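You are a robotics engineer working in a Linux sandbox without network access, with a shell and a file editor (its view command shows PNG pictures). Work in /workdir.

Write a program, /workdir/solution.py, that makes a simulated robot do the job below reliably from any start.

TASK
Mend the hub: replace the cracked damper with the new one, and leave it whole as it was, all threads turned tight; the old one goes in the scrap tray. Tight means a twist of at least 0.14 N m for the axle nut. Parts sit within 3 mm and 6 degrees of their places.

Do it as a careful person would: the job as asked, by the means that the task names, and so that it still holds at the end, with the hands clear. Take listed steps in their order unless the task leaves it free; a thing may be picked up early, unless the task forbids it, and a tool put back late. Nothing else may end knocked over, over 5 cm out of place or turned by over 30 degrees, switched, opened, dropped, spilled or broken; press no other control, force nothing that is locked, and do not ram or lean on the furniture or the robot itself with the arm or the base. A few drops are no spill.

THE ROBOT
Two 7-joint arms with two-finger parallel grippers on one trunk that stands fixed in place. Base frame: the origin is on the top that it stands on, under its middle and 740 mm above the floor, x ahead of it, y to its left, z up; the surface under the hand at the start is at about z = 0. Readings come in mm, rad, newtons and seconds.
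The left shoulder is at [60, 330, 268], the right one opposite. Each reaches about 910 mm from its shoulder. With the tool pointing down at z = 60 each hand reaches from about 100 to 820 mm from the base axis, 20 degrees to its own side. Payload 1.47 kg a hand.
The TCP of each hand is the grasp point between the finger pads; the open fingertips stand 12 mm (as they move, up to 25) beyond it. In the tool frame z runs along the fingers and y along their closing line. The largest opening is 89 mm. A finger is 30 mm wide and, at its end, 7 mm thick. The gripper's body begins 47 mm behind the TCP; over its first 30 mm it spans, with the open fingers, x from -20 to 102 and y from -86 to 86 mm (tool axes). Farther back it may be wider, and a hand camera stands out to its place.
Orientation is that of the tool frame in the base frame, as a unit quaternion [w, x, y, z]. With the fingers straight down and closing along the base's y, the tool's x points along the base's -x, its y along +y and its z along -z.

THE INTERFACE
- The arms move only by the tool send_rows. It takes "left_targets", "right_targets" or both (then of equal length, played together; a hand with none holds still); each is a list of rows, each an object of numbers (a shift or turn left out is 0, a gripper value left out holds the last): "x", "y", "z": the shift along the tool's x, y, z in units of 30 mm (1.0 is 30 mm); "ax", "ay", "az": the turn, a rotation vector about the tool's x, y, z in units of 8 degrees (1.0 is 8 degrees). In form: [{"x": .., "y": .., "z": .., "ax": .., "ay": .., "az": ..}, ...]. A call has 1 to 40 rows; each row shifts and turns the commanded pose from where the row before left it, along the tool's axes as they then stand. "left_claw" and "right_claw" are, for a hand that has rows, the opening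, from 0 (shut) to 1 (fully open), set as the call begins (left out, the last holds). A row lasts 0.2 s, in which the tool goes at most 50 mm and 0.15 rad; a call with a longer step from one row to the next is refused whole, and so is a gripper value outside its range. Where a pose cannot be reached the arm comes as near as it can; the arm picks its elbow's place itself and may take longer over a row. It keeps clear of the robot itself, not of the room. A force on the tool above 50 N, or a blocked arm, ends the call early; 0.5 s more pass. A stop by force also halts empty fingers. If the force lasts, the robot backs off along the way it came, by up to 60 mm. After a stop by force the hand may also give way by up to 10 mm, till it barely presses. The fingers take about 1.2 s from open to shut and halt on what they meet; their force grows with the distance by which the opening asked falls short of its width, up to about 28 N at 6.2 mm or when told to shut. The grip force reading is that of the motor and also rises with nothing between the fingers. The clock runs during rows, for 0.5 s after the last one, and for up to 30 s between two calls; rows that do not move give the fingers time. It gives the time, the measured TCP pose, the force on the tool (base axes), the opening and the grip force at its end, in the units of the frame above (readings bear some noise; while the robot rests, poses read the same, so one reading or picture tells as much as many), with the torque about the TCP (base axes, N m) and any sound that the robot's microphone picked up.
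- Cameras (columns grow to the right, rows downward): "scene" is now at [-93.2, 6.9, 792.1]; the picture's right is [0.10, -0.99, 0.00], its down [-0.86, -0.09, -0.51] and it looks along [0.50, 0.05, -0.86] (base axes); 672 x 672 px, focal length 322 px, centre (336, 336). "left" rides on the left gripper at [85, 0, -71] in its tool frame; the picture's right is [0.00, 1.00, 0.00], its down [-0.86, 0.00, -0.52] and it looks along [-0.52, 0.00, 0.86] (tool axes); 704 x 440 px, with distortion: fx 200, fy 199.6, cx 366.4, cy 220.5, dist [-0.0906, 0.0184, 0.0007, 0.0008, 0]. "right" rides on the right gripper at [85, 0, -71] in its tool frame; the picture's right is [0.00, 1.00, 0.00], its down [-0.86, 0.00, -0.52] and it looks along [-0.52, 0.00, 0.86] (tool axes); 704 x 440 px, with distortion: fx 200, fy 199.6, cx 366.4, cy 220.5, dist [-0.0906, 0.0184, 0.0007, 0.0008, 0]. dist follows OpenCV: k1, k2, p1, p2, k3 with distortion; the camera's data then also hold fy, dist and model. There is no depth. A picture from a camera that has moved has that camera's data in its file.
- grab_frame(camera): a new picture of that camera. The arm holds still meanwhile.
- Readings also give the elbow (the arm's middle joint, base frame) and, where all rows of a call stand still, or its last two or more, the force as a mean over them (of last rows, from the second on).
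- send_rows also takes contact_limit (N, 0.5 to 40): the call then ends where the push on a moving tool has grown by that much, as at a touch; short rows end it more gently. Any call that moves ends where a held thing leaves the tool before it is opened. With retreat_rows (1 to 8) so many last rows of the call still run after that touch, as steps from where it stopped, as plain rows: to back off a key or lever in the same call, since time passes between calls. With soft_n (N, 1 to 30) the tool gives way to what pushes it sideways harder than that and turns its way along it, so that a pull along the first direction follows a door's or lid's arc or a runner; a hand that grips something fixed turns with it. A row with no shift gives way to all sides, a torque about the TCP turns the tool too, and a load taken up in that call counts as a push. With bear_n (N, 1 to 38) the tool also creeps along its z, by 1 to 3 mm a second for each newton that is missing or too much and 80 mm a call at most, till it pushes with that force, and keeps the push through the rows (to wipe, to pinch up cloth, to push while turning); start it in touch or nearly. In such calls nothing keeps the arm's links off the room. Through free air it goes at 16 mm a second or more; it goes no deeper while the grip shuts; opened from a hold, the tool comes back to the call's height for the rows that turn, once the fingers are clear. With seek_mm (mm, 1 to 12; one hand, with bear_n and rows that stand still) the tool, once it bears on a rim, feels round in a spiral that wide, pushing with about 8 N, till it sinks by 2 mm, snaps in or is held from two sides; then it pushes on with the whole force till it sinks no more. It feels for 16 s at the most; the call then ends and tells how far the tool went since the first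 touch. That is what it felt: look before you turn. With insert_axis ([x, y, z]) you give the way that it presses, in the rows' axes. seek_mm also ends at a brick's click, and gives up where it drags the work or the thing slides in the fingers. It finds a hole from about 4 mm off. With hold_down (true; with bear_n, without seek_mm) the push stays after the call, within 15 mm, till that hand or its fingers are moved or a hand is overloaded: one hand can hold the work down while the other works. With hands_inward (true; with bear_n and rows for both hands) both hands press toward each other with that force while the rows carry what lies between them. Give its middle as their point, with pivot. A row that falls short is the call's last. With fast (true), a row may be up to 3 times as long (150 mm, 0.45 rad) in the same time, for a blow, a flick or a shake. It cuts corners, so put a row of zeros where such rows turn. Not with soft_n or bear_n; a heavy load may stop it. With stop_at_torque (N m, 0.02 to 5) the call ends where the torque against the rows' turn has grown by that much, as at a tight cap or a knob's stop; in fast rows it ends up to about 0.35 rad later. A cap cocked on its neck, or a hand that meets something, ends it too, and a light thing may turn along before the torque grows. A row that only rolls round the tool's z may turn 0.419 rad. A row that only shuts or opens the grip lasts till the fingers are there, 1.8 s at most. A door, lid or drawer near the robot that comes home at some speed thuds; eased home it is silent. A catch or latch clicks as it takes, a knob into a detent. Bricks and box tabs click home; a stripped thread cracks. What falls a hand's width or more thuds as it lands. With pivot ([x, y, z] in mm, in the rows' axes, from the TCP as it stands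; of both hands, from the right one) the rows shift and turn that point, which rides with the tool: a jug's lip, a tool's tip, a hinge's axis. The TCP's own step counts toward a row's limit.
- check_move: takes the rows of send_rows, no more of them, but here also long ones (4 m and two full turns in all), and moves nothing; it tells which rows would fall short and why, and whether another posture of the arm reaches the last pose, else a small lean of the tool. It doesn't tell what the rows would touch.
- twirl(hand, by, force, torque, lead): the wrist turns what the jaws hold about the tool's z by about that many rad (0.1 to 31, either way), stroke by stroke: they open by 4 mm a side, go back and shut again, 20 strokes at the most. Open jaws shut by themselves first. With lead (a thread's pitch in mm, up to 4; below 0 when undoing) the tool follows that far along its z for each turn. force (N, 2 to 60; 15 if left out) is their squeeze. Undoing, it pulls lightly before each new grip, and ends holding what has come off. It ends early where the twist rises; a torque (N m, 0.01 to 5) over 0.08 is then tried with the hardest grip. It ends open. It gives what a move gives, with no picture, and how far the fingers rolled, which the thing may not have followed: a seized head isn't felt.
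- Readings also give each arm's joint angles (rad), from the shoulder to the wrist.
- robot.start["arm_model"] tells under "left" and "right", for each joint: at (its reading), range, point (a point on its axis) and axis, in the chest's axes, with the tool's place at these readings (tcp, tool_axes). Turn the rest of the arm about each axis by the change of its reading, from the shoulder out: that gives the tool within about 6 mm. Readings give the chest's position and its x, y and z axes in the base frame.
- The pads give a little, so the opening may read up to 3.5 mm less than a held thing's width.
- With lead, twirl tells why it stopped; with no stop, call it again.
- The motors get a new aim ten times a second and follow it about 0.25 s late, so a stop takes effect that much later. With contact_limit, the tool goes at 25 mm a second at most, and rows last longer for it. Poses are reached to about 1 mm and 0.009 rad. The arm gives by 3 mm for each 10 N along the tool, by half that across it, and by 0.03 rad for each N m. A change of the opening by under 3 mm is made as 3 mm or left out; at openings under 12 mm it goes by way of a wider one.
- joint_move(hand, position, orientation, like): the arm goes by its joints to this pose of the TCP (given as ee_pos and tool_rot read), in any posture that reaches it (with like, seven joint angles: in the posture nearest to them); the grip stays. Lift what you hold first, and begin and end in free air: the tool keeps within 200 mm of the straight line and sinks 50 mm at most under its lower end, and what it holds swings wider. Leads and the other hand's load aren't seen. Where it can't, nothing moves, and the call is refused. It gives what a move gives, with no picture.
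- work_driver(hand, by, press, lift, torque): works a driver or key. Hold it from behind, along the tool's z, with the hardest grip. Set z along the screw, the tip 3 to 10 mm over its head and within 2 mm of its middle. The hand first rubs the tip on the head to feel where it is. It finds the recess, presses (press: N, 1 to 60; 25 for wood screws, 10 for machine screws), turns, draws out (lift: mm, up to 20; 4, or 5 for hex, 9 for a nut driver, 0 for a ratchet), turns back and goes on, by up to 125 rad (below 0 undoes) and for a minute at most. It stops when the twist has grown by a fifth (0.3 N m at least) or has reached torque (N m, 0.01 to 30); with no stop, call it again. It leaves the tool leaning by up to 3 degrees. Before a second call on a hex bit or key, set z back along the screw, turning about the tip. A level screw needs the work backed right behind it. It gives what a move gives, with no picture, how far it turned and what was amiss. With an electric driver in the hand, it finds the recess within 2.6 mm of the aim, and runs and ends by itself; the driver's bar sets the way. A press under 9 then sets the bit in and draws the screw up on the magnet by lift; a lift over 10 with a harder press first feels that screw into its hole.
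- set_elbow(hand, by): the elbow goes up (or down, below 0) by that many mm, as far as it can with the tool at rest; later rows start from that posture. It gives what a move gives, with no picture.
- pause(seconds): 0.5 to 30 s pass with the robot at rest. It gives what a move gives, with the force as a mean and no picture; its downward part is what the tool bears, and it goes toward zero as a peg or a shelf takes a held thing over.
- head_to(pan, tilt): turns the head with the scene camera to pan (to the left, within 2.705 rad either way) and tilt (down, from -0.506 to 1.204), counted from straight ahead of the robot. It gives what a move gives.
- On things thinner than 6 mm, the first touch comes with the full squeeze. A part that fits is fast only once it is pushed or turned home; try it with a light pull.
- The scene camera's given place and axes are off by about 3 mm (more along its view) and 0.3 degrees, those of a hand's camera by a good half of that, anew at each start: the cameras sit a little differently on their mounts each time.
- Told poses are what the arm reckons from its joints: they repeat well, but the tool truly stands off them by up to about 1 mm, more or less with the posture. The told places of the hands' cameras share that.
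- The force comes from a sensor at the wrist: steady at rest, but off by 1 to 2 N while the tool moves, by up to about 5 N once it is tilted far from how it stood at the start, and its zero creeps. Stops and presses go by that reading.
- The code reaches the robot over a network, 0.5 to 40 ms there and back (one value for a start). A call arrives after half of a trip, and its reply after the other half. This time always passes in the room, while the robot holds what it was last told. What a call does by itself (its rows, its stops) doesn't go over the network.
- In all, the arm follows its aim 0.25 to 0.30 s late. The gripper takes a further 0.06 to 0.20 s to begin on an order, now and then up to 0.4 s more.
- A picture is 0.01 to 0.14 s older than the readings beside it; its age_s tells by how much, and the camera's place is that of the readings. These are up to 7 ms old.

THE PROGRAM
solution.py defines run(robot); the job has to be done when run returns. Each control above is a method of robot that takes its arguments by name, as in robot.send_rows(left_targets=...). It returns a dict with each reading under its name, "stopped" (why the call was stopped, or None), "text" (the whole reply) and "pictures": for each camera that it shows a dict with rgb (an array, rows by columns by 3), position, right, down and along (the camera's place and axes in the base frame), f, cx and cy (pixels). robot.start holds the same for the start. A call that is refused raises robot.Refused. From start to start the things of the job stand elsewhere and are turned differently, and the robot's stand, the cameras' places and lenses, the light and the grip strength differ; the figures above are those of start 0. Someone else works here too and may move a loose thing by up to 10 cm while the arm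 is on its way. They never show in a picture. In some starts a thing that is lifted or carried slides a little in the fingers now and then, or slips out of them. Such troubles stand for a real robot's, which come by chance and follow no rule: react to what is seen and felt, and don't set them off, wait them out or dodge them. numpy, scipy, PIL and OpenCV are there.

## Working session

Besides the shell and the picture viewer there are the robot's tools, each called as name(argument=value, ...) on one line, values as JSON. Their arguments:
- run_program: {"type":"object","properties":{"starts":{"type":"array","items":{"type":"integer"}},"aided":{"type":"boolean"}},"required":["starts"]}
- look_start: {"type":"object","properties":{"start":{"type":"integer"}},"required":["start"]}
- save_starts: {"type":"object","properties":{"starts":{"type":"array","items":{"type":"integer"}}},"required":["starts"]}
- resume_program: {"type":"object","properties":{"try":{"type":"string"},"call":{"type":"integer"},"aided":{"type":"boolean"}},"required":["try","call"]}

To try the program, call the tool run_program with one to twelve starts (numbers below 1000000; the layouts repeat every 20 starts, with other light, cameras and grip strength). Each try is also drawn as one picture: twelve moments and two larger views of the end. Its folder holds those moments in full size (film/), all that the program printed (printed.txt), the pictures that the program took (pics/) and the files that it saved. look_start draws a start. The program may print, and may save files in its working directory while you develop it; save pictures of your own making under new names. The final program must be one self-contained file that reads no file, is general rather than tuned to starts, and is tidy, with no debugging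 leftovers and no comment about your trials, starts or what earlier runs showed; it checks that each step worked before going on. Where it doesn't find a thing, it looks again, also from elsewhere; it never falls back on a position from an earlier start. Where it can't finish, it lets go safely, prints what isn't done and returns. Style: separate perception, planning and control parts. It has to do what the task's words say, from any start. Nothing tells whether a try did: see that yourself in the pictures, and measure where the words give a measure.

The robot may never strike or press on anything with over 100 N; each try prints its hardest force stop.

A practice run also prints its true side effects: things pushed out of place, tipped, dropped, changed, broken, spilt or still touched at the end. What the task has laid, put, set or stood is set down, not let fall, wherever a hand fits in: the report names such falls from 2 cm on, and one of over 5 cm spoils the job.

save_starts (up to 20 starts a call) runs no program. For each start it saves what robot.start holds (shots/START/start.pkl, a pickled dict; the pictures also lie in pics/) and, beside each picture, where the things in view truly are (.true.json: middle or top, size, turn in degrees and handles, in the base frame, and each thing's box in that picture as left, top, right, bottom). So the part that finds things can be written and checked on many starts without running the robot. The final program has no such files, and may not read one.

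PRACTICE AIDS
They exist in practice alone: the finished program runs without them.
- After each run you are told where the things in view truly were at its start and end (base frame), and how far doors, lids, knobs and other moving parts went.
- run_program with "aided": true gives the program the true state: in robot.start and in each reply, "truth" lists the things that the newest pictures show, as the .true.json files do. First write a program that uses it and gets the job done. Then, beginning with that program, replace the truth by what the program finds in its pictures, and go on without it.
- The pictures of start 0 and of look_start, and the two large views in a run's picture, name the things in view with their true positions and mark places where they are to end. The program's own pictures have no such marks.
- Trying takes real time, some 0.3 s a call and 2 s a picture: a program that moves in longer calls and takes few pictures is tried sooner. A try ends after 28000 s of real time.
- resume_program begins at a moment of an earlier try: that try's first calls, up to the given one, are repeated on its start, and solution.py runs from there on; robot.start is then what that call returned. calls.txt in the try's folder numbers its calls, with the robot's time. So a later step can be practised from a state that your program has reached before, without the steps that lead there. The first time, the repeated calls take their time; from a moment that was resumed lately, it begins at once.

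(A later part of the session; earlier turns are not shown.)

View /workdir/pics/m.png

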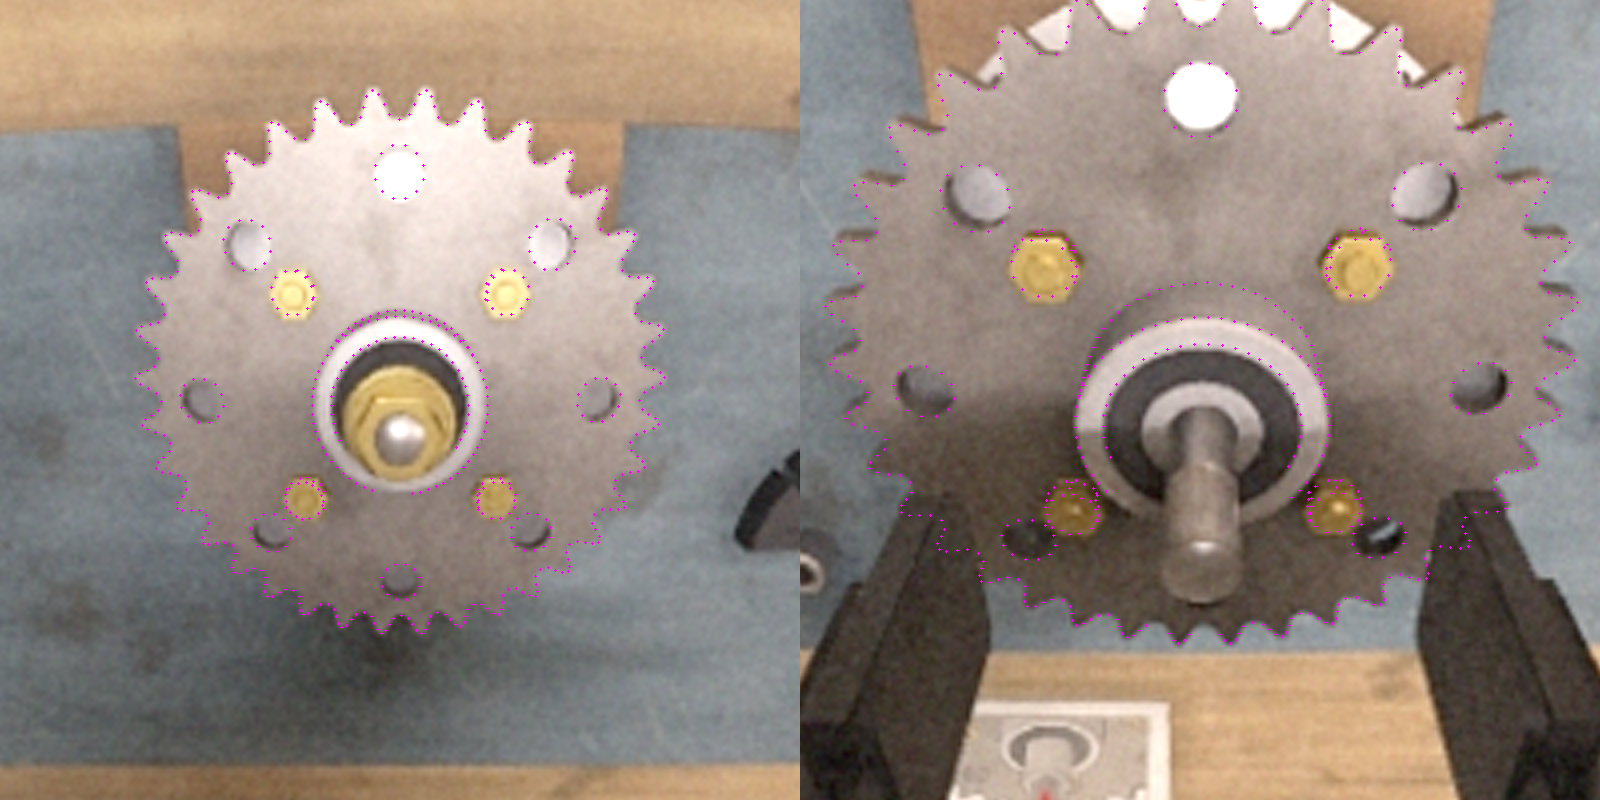

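```bash
cd /workdir && ls -la . dev src runs && cat src/10_geometry.py && cat src/30_vision.py
```

```text
.:
total 44
drwxr-xr-x  8 agent agent 4096 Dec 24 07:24 .
drwxr-xr-x 22 root  root  4096 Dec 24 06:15 ..
drwxr-xr-x  2 agent agent 4096 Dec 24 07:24 dev
drwxr-xr-x  2 agent agent 4096 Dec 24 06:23 pics
drwxr-xr-x 11 agent agent 4096 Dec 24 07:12 runs
drwxr-xr-x 22 agent agent 4096 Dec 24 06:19 shots
-rw-r--r--  1 agent agent 5374 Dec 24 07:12 solution.py
drwxr-xr-x  2 agent agent 4096 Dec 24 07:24 src
drwxr-xr-x  3 agent agent 4096 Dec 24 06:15 start0
-rw-r--r--  1 agent agent  722 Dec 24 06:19 summ.py

dev:
total 84
drwxr-xr-x 2 agent agent 4096 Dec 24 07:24 .
drwxr-xr-x 8 agent agent 4096 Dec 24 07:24 ..
-rw-r--r-- 1 agent agent 3523 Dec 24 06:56 base.py
-rw-r--r-- 1 agent agent 1438 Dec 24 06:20 e1.py
-rw-r--r-- 1 agent agent 1851 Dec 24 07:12 e10.py
-rw-r--r-- 1 agent agent  792 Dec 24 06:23 e2.py
-rw-r--r-- 1 agent agent 2178 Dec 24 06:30 e3.py
-rw-r--r-- 1 agent agent 1071 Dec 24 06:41 e4.py
-rw-r--r-- 1 agent agent 1132 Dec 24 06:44 e5.py
-rw-r--r-- 1 agent agent 1601 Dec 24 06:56 e6.py
-rw-r--r-- 1 agent agent 3000 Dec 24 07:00 e7.py
-rw-r--r-- 1 agent agent  517 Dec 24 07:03 e8.py
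-rw-r--r-- 1 agent agent 2568 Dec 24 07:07 e9.py
-rw-r--r-- 1 agent agent  707 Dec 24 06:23 mont.py
-rw-r--r-- 1 agent agent 1160 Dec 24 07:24 pv.py
-rw-r--r-- 1 agent agent 1766 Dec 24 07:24 shapes0.py
-rw-r--r-- 1 agent agent  182 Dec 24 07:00 show.sh
-rw-r--r-- 1 agent agent  983 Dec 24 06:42 t1.py
-rw-r--r-- 1 agent agent 1358 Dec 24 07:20 t2.py
-rw-r--r-- 1 agent agent 1190 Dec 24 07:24 t3.py
-rw-r--r-- 1 agent agent 1478 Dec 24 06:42 vis.py

runs:
total 44
drwxr-xr-x 11 agent agent 4096 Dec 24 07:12 .
drwxr-xr-x  8 agent agent 4096 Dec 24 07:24 ..
drwxr-xr-x  4 agent agent 4096 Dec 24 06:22 002_start0
drwxr-xr-x  4 agent agent 4096 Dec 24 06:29 003_start0
drwxr-xr-x  4 agent agent 4096 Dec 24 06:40 004_start0
drwxr-xr-x  4 agent agent 4096 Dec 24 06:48 005_start0
drwxr-xr-x  4 agent agent 4096 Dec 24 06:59 006_start0
drwxr-xr-x  4 agent agent 4096 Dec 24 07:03 007_start0
drwxr-xr-x  4 agent agent 4096 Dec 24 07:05 008_start0
drwxr-xr-x  4 agent agent 4096 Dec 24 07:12 009_start0
drwxr-xr-x  4 agent agent 4096 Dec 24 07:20 010_start0

src:
total 24
drwxr-xr-x 2 agent agent 4096 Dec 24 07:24 .
drwxr-xr-x 8 agent agent 4096 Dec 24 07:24 ..
-rw-r--r-- 1 agent agent 5312 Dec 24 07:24 10_geometry.py
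-rw-r--r-- 1 agent agent 6885 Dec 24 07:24 30_vision.py
"""Mend the hub: take it apart, swap the cracked damper for the new one, and build it up again.

Lengths are in mm and forces in N. Angles are in degrees unless a name says otherwise.
A pose is a 4 x 4 matrix. The file has four parts: models, perception, planning and control.
"""
import math
from dataclasses import dataclass, field

import cv2
import numpy as np
from scipy.spatial import ConvexHull
from scipy.spatial.transform import Rotation


# ======================================================================================
# Models: frames, and the shapes of the parts
# ======================================================================================

def turn(axis, degrees):
    pose = np.eye(4)
    pose[:3, :3] = Rotation.from_euler(axis, degrees, degrees=True).as_matrix()
    return pose


def shift(x=0.0, y=0.0, z=0.0):
    pose = np.eye(4)
    pose[:3, 3] = x, y, z
    return pose


def upright(x, y, z, yaw=0.0):
    return shift(x, y, z) @ turn("z", yaw)


def small_move(step):
    """The pose made of a shift step[:3] and a rotation vector step[3:]."""
    pose = shift(*step[:3])
    pose[:3, :3] = cv2.Rodrigues(np.radians(np.asarray(step[3:], float)))[0]
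    return pose


def apply(pose, points):
    return np.asarray(points, float) @ pose[:3, :3].T + pose[:3, 3]


def inverse(pose):
    return np.linalg.inv(pose)


def heading(pose):
    return math.degrees(math.atan2(pose[1, 0], pose[0, 0]))


def tilt(pose):
    return math.degrees(math.acos(np.clip(pose[2, 2], -1.0, 1.0)))


def wrap(angle, period=360.0):
    return (angle + period / 2) % period - period / 2


def apart(a, b):
    """The level distance between two poses."""
    return float(np.linalg.norm(a[:2, 3] - b[:2, 3]))


def ring(radius, z, count=32, centre=(0.0, 0.0), phase=0.0):
    angles = np.radians(phase) + np.arange(count) * 2 * np.pi / count
    return np.c_[centre[0] + radius * np.cos(angles), centre[1] + radius * np.sin(angles), np.full(count, z)]


def prism(radius, low, high, **options):
    return np.vstack([ring(radius, low, **options), ring(radius, high, **options)])


def block(xs, ys, zs):
    return np.array([(x, y, z) for x in xs for y in ys for z in zs], float)


class Shape:
    """A rigid thing as convex solids, with closed outlines marked on its level faces.

    Edges are kept as sample points with their direction and the normals of the two faces
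    that meet there. Plain solids hide edges but show none of their own.
    """

    def __init__(self, solids=(), marks=(), plain=(), spacing=1.5):
        self.hulls = [ConvexHull(points) for points in [*solids, *plain]]
        self.planes = [np.unique(hull.equations.round(5), axis=0) for hull in self.hulls]
        self.corners = np.vstack([hull.points for hull in self.hulls])
        edges = []
        for hull in self.hulls[:len(solids)]:
            normals = hull.equations[:, :3]
            for face, neighbours in enumerate(hull.neighbors):
                for k, other in enumerate(neighbours):
                    if other > face and normals[face] @ normals[other] < 0.9999:
                        a, b = hull.points[np.delete(hull.simplices[face], k)]
                        edges.append((a, b, normals[face], normals[other], normals[face] @ normals[other] < 0.8))
        for outline, facing in marks:
            normal = np.array([0.0, 0.0, facing])
            edges += [(a, b, normal, normal, True) for a, b in zip(outline, np.roll(outline, -1, axis=0))]
        samples = []
        for a, b, first, second, sharp in edges:
            length = np.linalg.norm(b - a)
            count = max(1, round(length / spacing))
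            samples += [[*(a + (b - a) * (i + 0.5) / count), *((b - a) / length), *first, *second, sharp]
                        for i in range(count)]
        samples = np.array(samples, float).reshape(-1, 13)
        self.points, self.tangents, self.first, self.second = np.split(samples[:, :12], 4, axis=1)
        self.sharp = samples[:, 12] > 0

    def hides(self, eye, points, margin):
        """Which points lie behind this shape, grown by margin, as seen from eye (all in its frame)."""
        hidden = np.zeros(len(points), bool)
        for planes in self.planes:
            outside = planes[:, :3] @ eye + planes[:, 3] - margin
            slope = (points - eye) @ planes[:, :3].T
            slope[np.abs(slope) < 1e-9] = 1e-9
            crossing = -outside / slope
            enter = np.where(slope < 0, crossing, 0.0).max(axis=1)
            leave = np.where(slope > 0, crossing, 1.0).min(axis=1)
            hidden |= enter < leave
        return hidden

    def edges(self, pose, eye, screens=()):
        """The points and directions (own frame) of the edges seen from eye past (shape, pose) screens."""
        local_eye = apply(inverse(pose), eye)
        sight = local_eye - self.points
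        first, second = (sight * self.first).sum(1) > 0, (sight * self.second).sum(1) > 0
        keep = np.flatnonzero((first != second) | (first & self.sharp))
        keep = keep[~self.hides(local_eye, self.points[keep], -0.25)]
        for shape, place in screens:
            into = inverse(place)
            keep = keep[~shape.hides(apply(into, eye), apply(into @ pose, self.points[keep]), 0.8)]
        return self.points[keep], self.tangents[keep]


# ======================================================================================
# Perception
# ======================================================================================

class View:
    """A picture with its camera, and the edge strength in it by direction."""

    def __init__(self, picture, screens=()):
        self.rgb = np.asarray(picture["rgb"])[:, :, :3].astype(np.float32)
        left, _, right = np.linalg.svd(np.column_stack([picture[k] for k in ("right", "down", "along")]))
        self.told = shift(*picture["position"])
        self.told[:3, :3] = left @ right
        self.pose = self.told
        self.focal = np.array([picture["f"], picture.get("fy", picture["f"])], float)
        self.middle = np.array([picture["cx"], picture["cy"]], float) - 0.5
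        self.distortion = np.array(picture.get("dist", np.zeros(5)), float)
        self.screens = list(screens)
        self.tone = cv2.GaussianBlur(np.sqrt(self.rgb + 4.0), (0, 0), 0.7)
        self.tensor = self._edge_tensor(self.tone)
        self.grain = float(np.median(self.tensor[..., 0]))

    @staticmethod
    def _edge_tensor(tone):
        across, down = (cv2.Scharr(tone, -1, dx, 1 - dx) / 32 for dx in (1, 0))
        xx, yy, xy = (across * across).sum(2), (down * down).sum(2), (across * down).sum(2)
        return np.dstack([xx + yy, xx - yy, 2 * xy])

    @property
    def eye(self):
        return self.pose[:3, 3]

    def project(self, points, pose=None):
        pose = self.pose if pose is None else pose
        seen = (np.asarray(points, float) - pose[:3, 3]) @ pose[:3, :3]
        depth = np.maximum(seen[..., 2], 1e-3)
        x, y = np.clip(seen[..., 0] / depth, -4, 4), np.clip(seen[..., 1] / depth, -4, 4)
        k1, k2, p1, p2, k3 = self.distortion
        r2 = x * x + y * y
        gain = 1 + r2 * (k1 + r2 * (k2 + r2 * k3))
        bent = np.stack([x * gain + 2 * p1 * x * y + p2 * (r2 + 2 * x * x),
                         y * gain + p1 * (r2 + 2 * y * y) + 2 * p2 * x * y], axis=-1)
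        return bent * self.focal + self.middle

    def rays(self, pixels):
        bent = ((np.asarray(pixels, float).reshape(-1, 1, 2) - self.middle) / self.focal)
        flat = cv2.undistortPointsIter(bent, np.eye(3), self.distortion, None, None, (1, 30, 0)).reshape(-1, 2)
        return np.c_[flat, np.ones(len(flat))] @ self.pose[:3, :3].T

    def inside(self, pixels, border=3):
        height, width = self.rgb.shape[:2]
        return ((pixels > border) & (pixels < (width - 1 - border, height - 1 - border))).all(axis=-1)

    def outline(self, shape, pose, screens=()):
        """The visible edge points of a shape (own frame), their pixels and their normals in the picture."""
        points, tangents = shape.edges(pose, self.eye, [*self.screens, *screens])
        pixels = self.project(apply(pose, points))
        along = self.project(apply(pose, points + 0.2 * tangents)) - pixels
        length = np.linalg.norm(along, axis=1)
        keep = self.inside(pixels) & (length > 0.3 * np.median(length) if len(length) else True)
        normals = along[keep, ::-1] * (1, -1) / length[keep, None]
        return points[keep], pixels[keep], normals


def sample(image, pixels):
    """Bilinear samples of an image at a rows x columns x 2 array of pixels."""
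    pixels = pixels.astype(np.float32)
    return cv2.remap(image, pixels[..., 0], pixels[..., 1], cv2.INTER_LINEAR)


def agreement(view, pixels, normals, tensor=None):
    """From -1 to 1: how clearly an edge with the given normal runs through each pixel."""
    total, even, odd = np.moveaxis(sample(view.tensor if tensor is None else tensor, pixels), -1, 0)
    nx, ny = normals[..., 0], normals[..., 1]
    return (even * (nx * nx - ny * ny) + odd * 2 * nx * ny) / (total + 4 * view.grain + 0.01)


def match(view, shape, pose, screens=()):
    """How well a shape at a pose explains the picture's edges; 0 where too little of it is in view."""
    _, pixels, normals = view.outline(shape, pose, screens)
    return float(agreement(view, pixels[None], normals).mean()) if len(pixels) > 15 else 0.0


def nearest_edges(view, pixels, normals, reach):
    """For each pixel the distance along its normal to the likeliest edge, and a weight for it."""
    steps = np.linspace(-reach - 1, reach + 1, 41)
    line = pixels[:, None] + normals[:, None] * steps[None, :, None]
    total, even, odd = np.moveaxis(sample(view.tensor, line), -1, 0)
    nx, ny = normals[:, :1], normals[:, 1:]
    strength = np.sqrt(np.maximum(total + even * (nx * nx - ny * ny) + odd * 2 * nx * ny, 0) / 2)
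    peak = np.zeros_like(strength)
    peak[:, 1:-1] = (strength[:, 1:-1] >= strength[:, :-2]) & (strength[:, 1:-1] > strength[:, 2:])
    merit = peak * np.maximum(agreement(view, line, normals[:, None]), 0) * np.sqrt(strength)
    best = (merit * np.exp(-(steps / reach) ** 2)).argmax(axis=1)
    crest = np.maximum(strength - 0.6 * strength[np.arange(len(best)), best, None], 0)
    crest *= np.abs(steps - steps[best, None]) < 1.3
    distance = (crest * steps).sum(1) / (crest.sum(1) + 1e-9)
    found = pixels + normals * distance[:, None]
    weight = np.maximum(agreement(view, found[None], normals)[0], 0) * (merit.max(axis=1) > 0)
    return distance, weight


def refine(scene, spread, reaches=(4.0, 3.0, 2.0, 1.5, 1.5)):
    """Fit numbers, each expected within its spread of 0, so that the scene's edges meet the pictures'.

    scene(numbers) lists (view, camera pose, shape, shape pose, screens). Returns the numbers.
    """
    spread = np.asarray(spread, float)
    numbers = np.zeros(len(spread))
    for reach in reaches:
        ties = []
        for view, camera, shape, pose, screens in scene(numbers):
            view.pose = camera
            points, pixels, normals = view.outline(shape, pose, screens)
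            distance, weight = nearest_edges(view, pixels, normals, reach) if len(points) else (np.zeros(0),) * 2
            ties.append((points, normals, (pixels * normals).sum(1) + distance, weight))

        def misses(trial):
            return np.concatenate([(view.project(apply(pose, points), camera) * normals).sum(1) - goal
                                   for (view, camera, _, pose, _), (points, normals, goal, _)
                                   in zip(scene(trial), ties)])

        trust = np.concatenate([tie[3] for tie in ties])
        miss = misses(numbers)
        slopes = np.column_stack([(misses(numbers + 0.01 * unit) - miss) / 0.01 for unit in np.eye(len(spread))])
        step = np.zeros(len(spread))
        for _ in range(4):
            weight = trust / (1 + ((miss + slopes @ step) / (0.35 * reach)) ** 2)
            step = -np.linalg.solve(slopes.T @ (slopes * weight[:, None]) + np.diag(spread ** -2.0),
                                    slopes.T @ (miss * weight) + numbers / spread ** 2)
        numbers = numbers + step
    return numbers
```

```bash
cd /workdir && cat dev/base.py && cat dev/pv.py && cat dev/shapes0.py && cat dev/t3.py && cat dev/mont.py
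```

```text
import math, pickle, builtins
_LOG=open('log.txt','w')
def print(*a):
    builtins.print(*a,file=_LOG); _LOG.flush()
import numpy as np, cv2
from scipy.spatial.transform import Rotation as Rot

def down(yaw=0.0):
    return Rot.from_euler('z', yaw, degrees=True).as_matrix() @ np.diag([-1.0, 1.0, -1.0])
def q2R(q):
    return Rot.from_quat([q[1], q[2], q[3], q[0]]).as_matrix()
def R2q(R):
    x,y,z,w = Rot.from_matrix(R).as_quat(); return [w,x,y,z]

class Arm:
    def __init__(s, robot, side, st):
        s.r, s.side, s.st = robot, side, st; s.cp=None
    @property
    def last(s): return s.st['last']
    def get(s,k): return s.last[f'{s.side}_{k}']
    @property
    def pos(s): return np.array(s.get('ee_pos'), float)
    @property
    def R(s): return q2R(s.get('tool_rot'))
    def rows(s, p, R, step=30, rstep=0.14):
        p0, R0 = (s.pos, s.R) if s.cp is None else (s.cp,s.cR)
        d = np.asarray(p,float) - p0
        rv = Rot.from_matrix(R0.T @ R).as_rotvec()
        n = max(1, math.ceil(np.linalg.norm(d)/step), math.ceil(np.linalg.norm(rv)/rstep))
        out=[]; Rc=R0
        for i in range(n):
            t = Rc.T @ d / n / 30; a = np.degrees(rv)/n/8
            out.append(dict(x=float(t[0]),y=float(t[1]),z=float(t[2]),ax=float(a[0]),ay=float(a[1]),az=float(a[2])))
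            Rc = Rc @ Rot.from_rotvec(rv/n).as_matrix()
        return out
    def send(s, rows, claw=None, **kw):
        a={f'{s.side}_targets':rows}
        if claw is not None: a[f'{s.side}_claw']=claw
        s.st['last']=s.r.send_rows(**a, **kw)
        return s.last
    def move(s, p, R=None, claw=None, step=30, quiet=False, **kw):
        if R is None: R=s.R
        rows=s.rows(p,R,step)
        for i in range(0,len(rows),40):
            s.send(rows[i:i+40], claw, **kw)
        if s.last['stopped']: s.cp,s.cR=s.pos,s.R
        else:
            s.cp,s.cR=np.array(p,float),R
            if not kw:
                s.cp=s.cp+0.25*(s.pos-s.cp); s.cR=s.cR@Rot.from_rotvec(0.25*Rot.from_matrix(s.cR.T@s.R).as_rotvec()).as_matrix()
        if not quiet: s.log(f'move {np.round(p,1)}')
        return s.last
    def claw(s, c, n=1):
        s.send([{}]*n, c); s.log(f'claw {c}')
    def log(s, tag):
        R=s.R
        print(f"[{s.last['clock']:.1f}] {s.side[0]} {tag}: {s.pos} yaw {np.degrees(np.arctan2(-R[1,0],-R[0,0])):.1f} t {np.degrees(R[0,2]):.2f},{np.degrees(R[1,2]):.2f} F {s.get('contact_force')} Tz {s.get('torque')[2]} w {s.get('gripper_width')} g {s.get('grasp_force')} j7 {s.get('joint angles')[6]} {(s.last['stopped'] or '')[:70]}", extra(s.last))
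    def fine(s,p,R=None,n=3,tol=0.35):
        for i in range(n):
            if R is None: R=s.R
            if np.linalg.norm(s.pos-p)<tol and Rot.from_matrix(s.R.T@R).magnitude()<0.005: break
            s.move(p,R)
    def snap(s, name, cam=None):
        cam=cam or s.side
        r=s.r.grab_frame(camera=cam)
        pickle.dump(r, open(f'{name}.pkl','wb'))
        cv2.imwrite(f'{name}.png', r['pictures'][cam]['rgb'][:,:,::-1])
        return r
def truth(r,name):
    return [t for t in r['truth'] if t['name']==name and 'centre' in t]

def extra(r):
    return [l for l in r['text'].split('\n') if not l.startswith(('left_','right_','chest','head','clock','stopped in row','stops so far','left joints','right joints'))] or ''
def tr(r,*names):
    for t in r['truth']:
        if 'centre' in t and (t['name'] in names): print('     T',t['name'],t['centre'],t['yaw'],t['tilt'],t['size'])
def ext(w): return 25.2-60+math.sqrt(3600-((w-14)/2)**2)
import pickle, json, sys, glob
for f in ('src/10_geometry.py','dev/shapes0.py','src/30_vision.py'): exec(open('/workdir/'+f).read())
np.set_printoptions(precision=2,suppress=True,linewidth=160)
def load(f):
    r=pickle.load(open('/workdir/runs/'+f+'.pkl','rb')); return View(list(r['pictures'].values())[0])
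def draw(view,items,size=50,zoom=6):
    c=view.project(apply(items[0][1],items[0][0].corners.mean(0))).round().astype(int)
    M=np.array([[zoom,0,(size-c[0])*zoom],[0,zoom,(size-c[1])*zoom]],float)
    im=cv2.warpAffine(view.rgb,M,(2*size*zoom,2*size*zoom),flags=cv2.INTER_CUBIC)
    im=(255*np.clip(im/ max(60,np.percentile(im,99)),0,1)**0.75).astype(np.uint8)
    for it in items:
        for p in view.outline(*it)[1]:
            cv2.circle(im,tuple(int(v) for v in np.round(M[:,:2]@p+M[:,2])),1,(255,0,255),-1)
    return im
def grid(ims,cols,out='/workdir/pics/m.png',size=None):
    size=size or ims[0].shape[0]
    ims=[cv2.resize(i,(size,size),interpolation=cv2.INTER_AREA) for i in ims]
    ims+= [np.zeros_like(ims[0])]*(-len(ims)%cols)
    cv2.imwrite(out,np.vstack([np.hstack(ims[i:i+cols]) for i in range(0,len(ims),cols)])[:,:,::-1])
def nut_shape(af=19,h=13,fr=12.3,fh=2.0,bore=6.0):
    return Shape([prism(af/2/math.cos(math.pi/6),fh,h,count=6),prism(fr,0,fh)],[(ring(bore,h,20),1),(ring(bore,0,20),-1)],spacing=1.2)
def washer_shape(r=14,h=2.5,bore=6.5):
    return Shape([prism(r,0,h,count=48)],[(ring(bore,h,24),1),(ring(bore,0,24),-1)],spacing=1.2)
def collar_shape(r=11,h=18,bore=6.5):
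    return Shape([prism(r,0,h,count=40)],[(ring(bore,h,24),1),(ring(bore,0,24),-1)],spacing=1.2)
def carrier_shape(top=40,tip=77,root=71,rb=23.5,r1=18.3,r2=11,bore=6.3,hr=57,hs=5.8,br=41,bs=6.5,bh=4.5,tw=1.0,rw=1.5):
    pts=[]
    for k in range(36):
        for a,r in ((-rw,root),(rw,root),(5-tw,tip),(5+tw,tip)):
            t=math.radians(10*k+a); pts.append((r*math.cos(t),r*math.sin(t),top))
    at=lambda r,a:(r*math.cos(math.radians(a)),r*math.sin(math.radians(a)))
    marks=[(np.array(pts),1)]+[(ring(r,55,n),1) for r,n in ((r1,48),(r2,32),(bore,20))]+[(ring(hs,top,12,at(hr,a)),1) for a in range(0,360,45)]
    return Shape([prism(rb,top,55,count=64)]+[prism(bs,top,top+bh,count=6,centre=at(br,a)) for a in (45,135,225,315)],marks,[prism(root,top-5,top)],spacing=2.5)
def damper_shape(ro=57.5,gap=6.5,ri=26,slot=2.8,b0=33,b1=50,taper=5,inset=1.5,bz=17):
    def half(ro,gap,ri,slot,z,s):
        a0=math.asin(slot/ro); a1=math.pi/4-math.asin(gap/ro); ai=math.pi/4-math.asin(gap/ri)
        P=[(ro*math.cos(a),ro*math.sin(a)) for a in np.linspace(a0,a1,5)]+[(ri*math.cos(ai),ri*math.sin(ai)),(math.sqrt(ri*ri-slot*slot),slot)]
        return [(u-40,s*v,z) for u,v in P]
    S=[np.array(half(ro,gap,ri,slot,24,s)+half(ro,gap,ri,slot,taper,s)+half(ro-inset,gap+inset,ri+inset,slot+inset*0.3,0,s)) for s in (1,-1)]
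    return Shape(S+[block((b0-40,b1-40),(-slot-1,slot+1),(bz,24.01))],spacing=1.5)
exec(open('/workdir/dev/pv.py').read())
V=[load(f'002_start0/a{i}') for i in range(5)]+[load('004_start0/'+n) for n in('v_carrier','v_carrier2')]
P=dict(top=40,tip=77,root=71,rb=23.5,r1=18.3,r2=11,hr=57,hs=5.8,br=41,bs=6.5,bh=4.5,tw=1.0,rw=1.5)
hub=upright(284,-105,92); stack=[(Shape(plain=[prism(14,147,168),prism(11,147,185)]),upright(284,-105,0))]
def calib(S,x0=None):
    def scene(x):
        return [(v,shift(*x[10+3*i:13+3*i])@v.told@small_move(x[:6]),S,hub@upright(*x[6:10]),stack) for i,v in enumerate(V)]
    x=refine(scene,[2,2,2,.2,.2,.2,5,5,.5,2]+[.1]*3*len(V)); return x,scene(x)
x,sc=calib(carrier_shape(**P)); print(x[:10]); print(x[10:].reshape(-1,3))
for it in range(3):
    for k in P:
        st=0.25 if k not in('tw','rw') else 0.15
        def f(val):
            S=carrier_shape(**{**P,k:val}); return sum(agreement(v,*(lambda o:(o[1][None],o[2]))(v.outline(S,p,stack))).mean() for v,c,_,p,_ in sc)/len(sc)
        vals=P[k]+st*np.arange(-3,4); s=[f(v) for v in vals]; P[k]=round(float(vals[np.argmax(s)]),2)
    x,sc=calib(carrier_shape(**P)); print(P,max(s),x[:10])
print(x[10:].reshape(-1,3))
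grid([draw(v,[(S,p,stack)],100,4) for v,c,S,p,_ in (sc[0],sc[6])],2)
import sys
from PIL import Image, ImageDraw
# usage: mont.py out cols scale crop(l,t,r,b or -) files...
out,cols,sc,crop=sys.argv[1],int(sys.argv[2]),float(sys.argv[3]),sys.argv[4]
ims=[]
for f in sys.argv[5:]:
    im=Image.open(f).convert('RGB')
    if crop!='-': im=im.crop(tuple(map(int,crop.split(','))))
    im=im.resize((int(im.width*sc),int(im.height*sc)),Image.BICUBIC)
    ImageDraw.Draw(im).text((3,3),'/'.join(f.split('/')[-3:]).replace('/pics','').replace('runs/',''),fill=(255,255,0))
    ims.append(im)
w=max(i.width for i in ims);h=max(i.height for i in ims)
W=Image.new('RGB',(w*cols,h*((len(ims)+cols-1)//cols)))
for i,im in enumerate(ims): W.paste(im,((i%cols)*w,(i//cols)*h))
W.save(out)
```

View /workdir/start0/pics/000_scene.png

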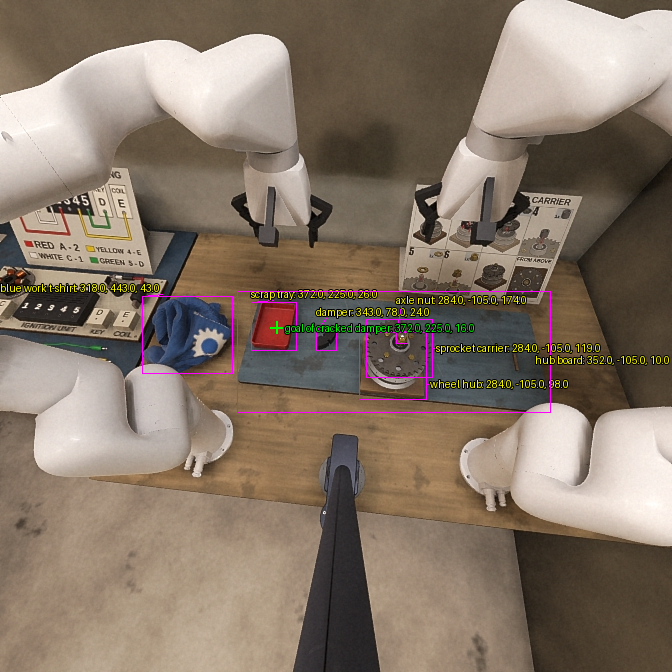

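```bash
cd /workdir && ls runs/00[24579]_start0/*.pkl runs/010_start0/*.pkl | sed 's/runs\///' | tr '\n' ' '; echo; cat shots/0/pics/*scene*.true.json | head -c 5000; ls shots/0/pics; cat dev/e3.py
```

```text
002_start0/a0.pkl 002_start0/a1.pkl 002_start0/a2.pkl 002_start0/a3.pkl 002_start0/a4.pkl 002_start0/b0.pkl 002_start0/c0.pkl 002_start0/c100.pkl 002_start0/c20.pkl 002_start0/c30.pkl 002_start0/c45.pkl 002_start0/c60.pkl 002_start0/c80.pkl 002_start0/d0.pkl 002_start0/d1.pkl 002_start0/d2.pkl 004_start0/g_carrier.pkl 004_start0/g_collar.pkl 004_start0/g_washer.pkl 004_start0/h_carrier.pkl 004_start0/h_collar.pkl 004_start0/h_nut.pkl 004_start0/h_washer.pkl 004_start0/hub0.pkl 004_start0/hub1.pkl 004_start0/hub2.pkl 004_start0/hub3.pkl 004_start0/p_collar.pkl 004_start0/p_nut.pkl 004_start0/p_washer.pkl 004_start0/v_carrier.pkl 004_start0/v_carrier2.pkl 004_start0/v_collar.pkl 004_start0/v_washer.pkl 005_start0/o1.pkl 005_start0/o2.pkl 005_start0/o3.pkl 005_start0/o4.pkl 005_start0/o5_10.pkl 005_start0/o5_15.pkl 005_start0/o5_22.pkl 005_start0/o5_3.pkl 005_start0/o5_30.pkl 005_start0/o5_6.pkl 005_start0/p_carrier.pkl 005_start0/sc.pkl 005_start0/under.pkl 007_start0/d_carrier.pkl 007_start0/d_collar.pkl 007_start0/d_washer.pkl 007_start0/h_carrier.pkl 007_start0/h_collar.pkl 007_start0/h_nut.pkl 007_start0/h_washer.pkl 007_start0/i_nut.pkl 007_start0/new0.pkl 007_start0/new1.pkl 007_start0/new2.pkl 007_start0/new3.pkl 007_start0/new4.pkl 007_start0/new45.pkl 007_start0/new5.pkl 007_start0/new6.pkl 007_start0/o_nut.pkl 007_start0/tray0.pkl 007_start0/tray1.pkl 007_start0/tray2.pkl 007_start0/v_carrier.pkl 007_start0/v_collar.pkl 007_start0/v_nut.pkl 009_start0/d_carrier.pkl 009_start0/d_collar.pkl 009_start0/d_washer.pkl 009_start0/h_collar.pkl 009_start0/h_nut.pkl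 009_start0/h_washer.pkl 009_start0/i_nut.pkl 009_start0/o_carrier.pkl 009_start0/o_collar.pkl 009_start0/o_nut.pkl 009_start0/o_washer.pkl 009_start0/v_collar.pkl 009_start0/v_nut.pkl 009_start0/v_washer.pkl 010_start0/d_washer.pkl 010_start0/n1_0.pkl 010_start0/n1_1.pkl 010_start0/n1_2.pkl 010_start0/o_washer.pkl 
{"time_s": 0.0, "things": [{"name": "damper", "centre": [343.0, 78.0, 24.0], "size": [35.0, 73.0, 24.0], "yaw": -132.0, "tilt": 0, "foot_top_z": [12.0, 36.0], "box": [316, 331, 336, 350]}, {"name": "sprocket carrier", "centre": [284.0, -105.0, 119.0], "size": [152.0, 152.0, 55.0], "yaw": -90.0, "tilt": 0, "foot_top_z": [92.0, 147.0], "box": [366, 319, 432, 377]}, {"name": "axle collar", "centre": [284.0, -105.0, 156.0], "size": [22.0, 22.0, 18.0], "yaw": -90.0, "tilt": 0, "foot_top_z": [147.0, 165.0]}, {"name": "axle washer", "centre": [284.0, -105.0, 166.0], "size": [28.0, 28.0, 2.0], "yaw": -90.0, "tilt": 0, "foot_top_z": [165.0, 167.0]}, {"name": "axle nut", "centre": [284.0, -105.0, 174.0], "size": [22.0, 19.0, 13.0], "yaw": -90.0, "tilt": 0, "foot_top_z": [167.0, 180.0], "box": [396, 331, 407, 343]}, {"name": "scrap tray", "top": [372.0, 225.0, 16.0], "size": [92.0, 132.0], "yaw": -90.0}, {"name": "scrap tray", "centre": [372.0, 225.0, 26.0], "size": [100.0, 140.0, 28.0], "yaw": -90.0, "tilt": 0, "foot_top_z": [12.0, 40.0], "box": [251, 302, 296, 350]}, {"name": "wheel hub", "centre": [284.0, -105.0, 98.0], "size": [160.0, 160.0, 172.0], "yaw": -90.0, "tilt": 0, "foot_top_z": [12.0, 184.0], "box": [359, 332, 426, 399]}, {"name": "hub board", "centre": [352.0, -105.0, 10.0], "size": [800.0, 300.0, 19.0], "yaw": -90.0, "tilt": 0, "foot_top_z": [0.0, 19.0], "box": [237, 291, 550, 412]}, {"name": "blue work t-shirt", "centre": [318.0, 443.0, 43.0], "corners":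 [[203.0, 500.0, 14.0], [316.0, 326.0, 57.0], [437.0, 406.0, 12.0], [389.0, 559.0, 6.0]], "top_z": 150.0, "own_corners": [[434.0, 409.0, 2.0], [364.0, 551.0, 2.0], [314.0, 521.0, 9.0], [343.0, 401.0, 1.0]], "lies_open": 0.12, "neck": [251.0, 547.0, 5.0], "box": [142, 296, 232, 373]}]}000_left.json
000_left.png
000_left.true.json
000_right.json
000_right.png
000_right.true.json
000_scene.json
000_scene.png
000_scene.true.json
def ext(w): return float(np.interp(w,[0,18,27,40,53,71,88.7],[24.6,25.3,25.0,24.0,22.5,18.4,12.3]))
def run(robot):
    st={'last':robot.start}
    A=Arm(robot,'right',st); L=Arm(robot,'left',st)
    st['last']=robot.pause(seconds=0.5); A.log('start')
    hx,hy=284,-105
    N=('axle nut','axle washer','axle collar','sprocket carrier')
    def setdown(x,y,z,c,Y):
        A.move([x,y,240],Y)
        A.move([x,y,z+15],Y)
        A.move([x,y,z-5],Y,step=2,contact_limit=3)
        A.claw(c)
        A.move([x,y,z+35],Y)
    A.move(A.pos+[0,0,25],step=5); tr(A.snap('h_nut'),*N)
    Y=down(0)
    A.move([hx,hy,240],Y)
    setdown(hx+150,hy-30,12+1.5+25.3,0.42,Y); tr(A.snap('p_nut'),*N)
    A.move([hx+150,hy-30,240],Y)
    A.move([hx,hy,240],Y,claw=0.5); A.snap('v_washer')
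    A.move([hx,hy,164+25],Y); A.fine([hx,hy,189],Y,n=1)
    A.claw(0.0); tr(A.snap('g_washer'),*N)
    A.move([hx,hy,225],Y,step=4); tr(A.snap('h_washer'),*N)
    setdown(hx+150,hy-100,12+25,0.5,Y); tr(A.snap('p_washer'),*N)
    A.move([hx+150,hy-100,240],Y)
    A.move([hx,hy,240],Y,claw=0.45); A.snap('v_collar')
    A.move([hx,hy,151+25],Y); A.fine([hx,hy,176],Y,n=1)
    A.claw(0.0); tr(A.snap('g_collar'),*N)
    A.move([hx,hy,225],Y,step=4); tr(A.snap('h_collar'),*N)
    setdown(hx+150,hy-170,12+4+25,0.45,Y); tr(A.snap('p_collar'),*N)
    A.move([hx+150,hy-170,240],Y)
    A.move([hx,hy,240],Y,claw=0.75); A.snap('v_carrier')
    A.move([hx,hy,200],Y,claw=0.75); A.snap('v_carrier2')
    A.move([hx,hy,133+23.5],Y); A.fine([hx,hy,156.5],Y,n=1)
    A.claw(0.0); tr(A.snap('g_carrier'),*N)
    for z in (160,165,175,190,220,270):
        A.move([hx,hy,z],Y,step=4)
    tr(A.snap('h_carrier'),*N)
    A.move([hx,hy-200,270],Y)
    # look at the underside and the hub with the left hand
    L.move([hx+85,hy+60,260],down(0)); tr(L.snap('hub0'),'damper','cracked damper')
    L.move([hx+85,hy,215],down(0)); L.snap('hub1')
    L.move([hx,hy,215],down(0)); L.snap('hub2')
    L.move([hx,hy,215],down(90)); L.snap('hub3')
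    L.move([hx,hy+150,260],down(90))
    Rr=Rot.from_euler('x',-75,degrees=True).as_matrix()@down(-90)
    print(robot.check_move(left_targets=L.rows([hx,hy+100,230],Rr))['text'])
```

```bash
cd /workdir && python3 dev/mont.py pics/m.png 3 0.85 - runs/004_start0/p_nut.png runs/004_start0/h_nut.png runs/004_start0/v_washer.png runs/004_start0/h_washer.png runs/004_start0/p_collar.png runs/004_start0/h_collar.png runs/004_start0/h_carrier.png runs/004_start0/hub1.png runs/004_start0/hub2.png runs/007_start0/new0.png runs/007_start0/new2.png runs/007_start0/tray0.png
```

```text
(no output)
```

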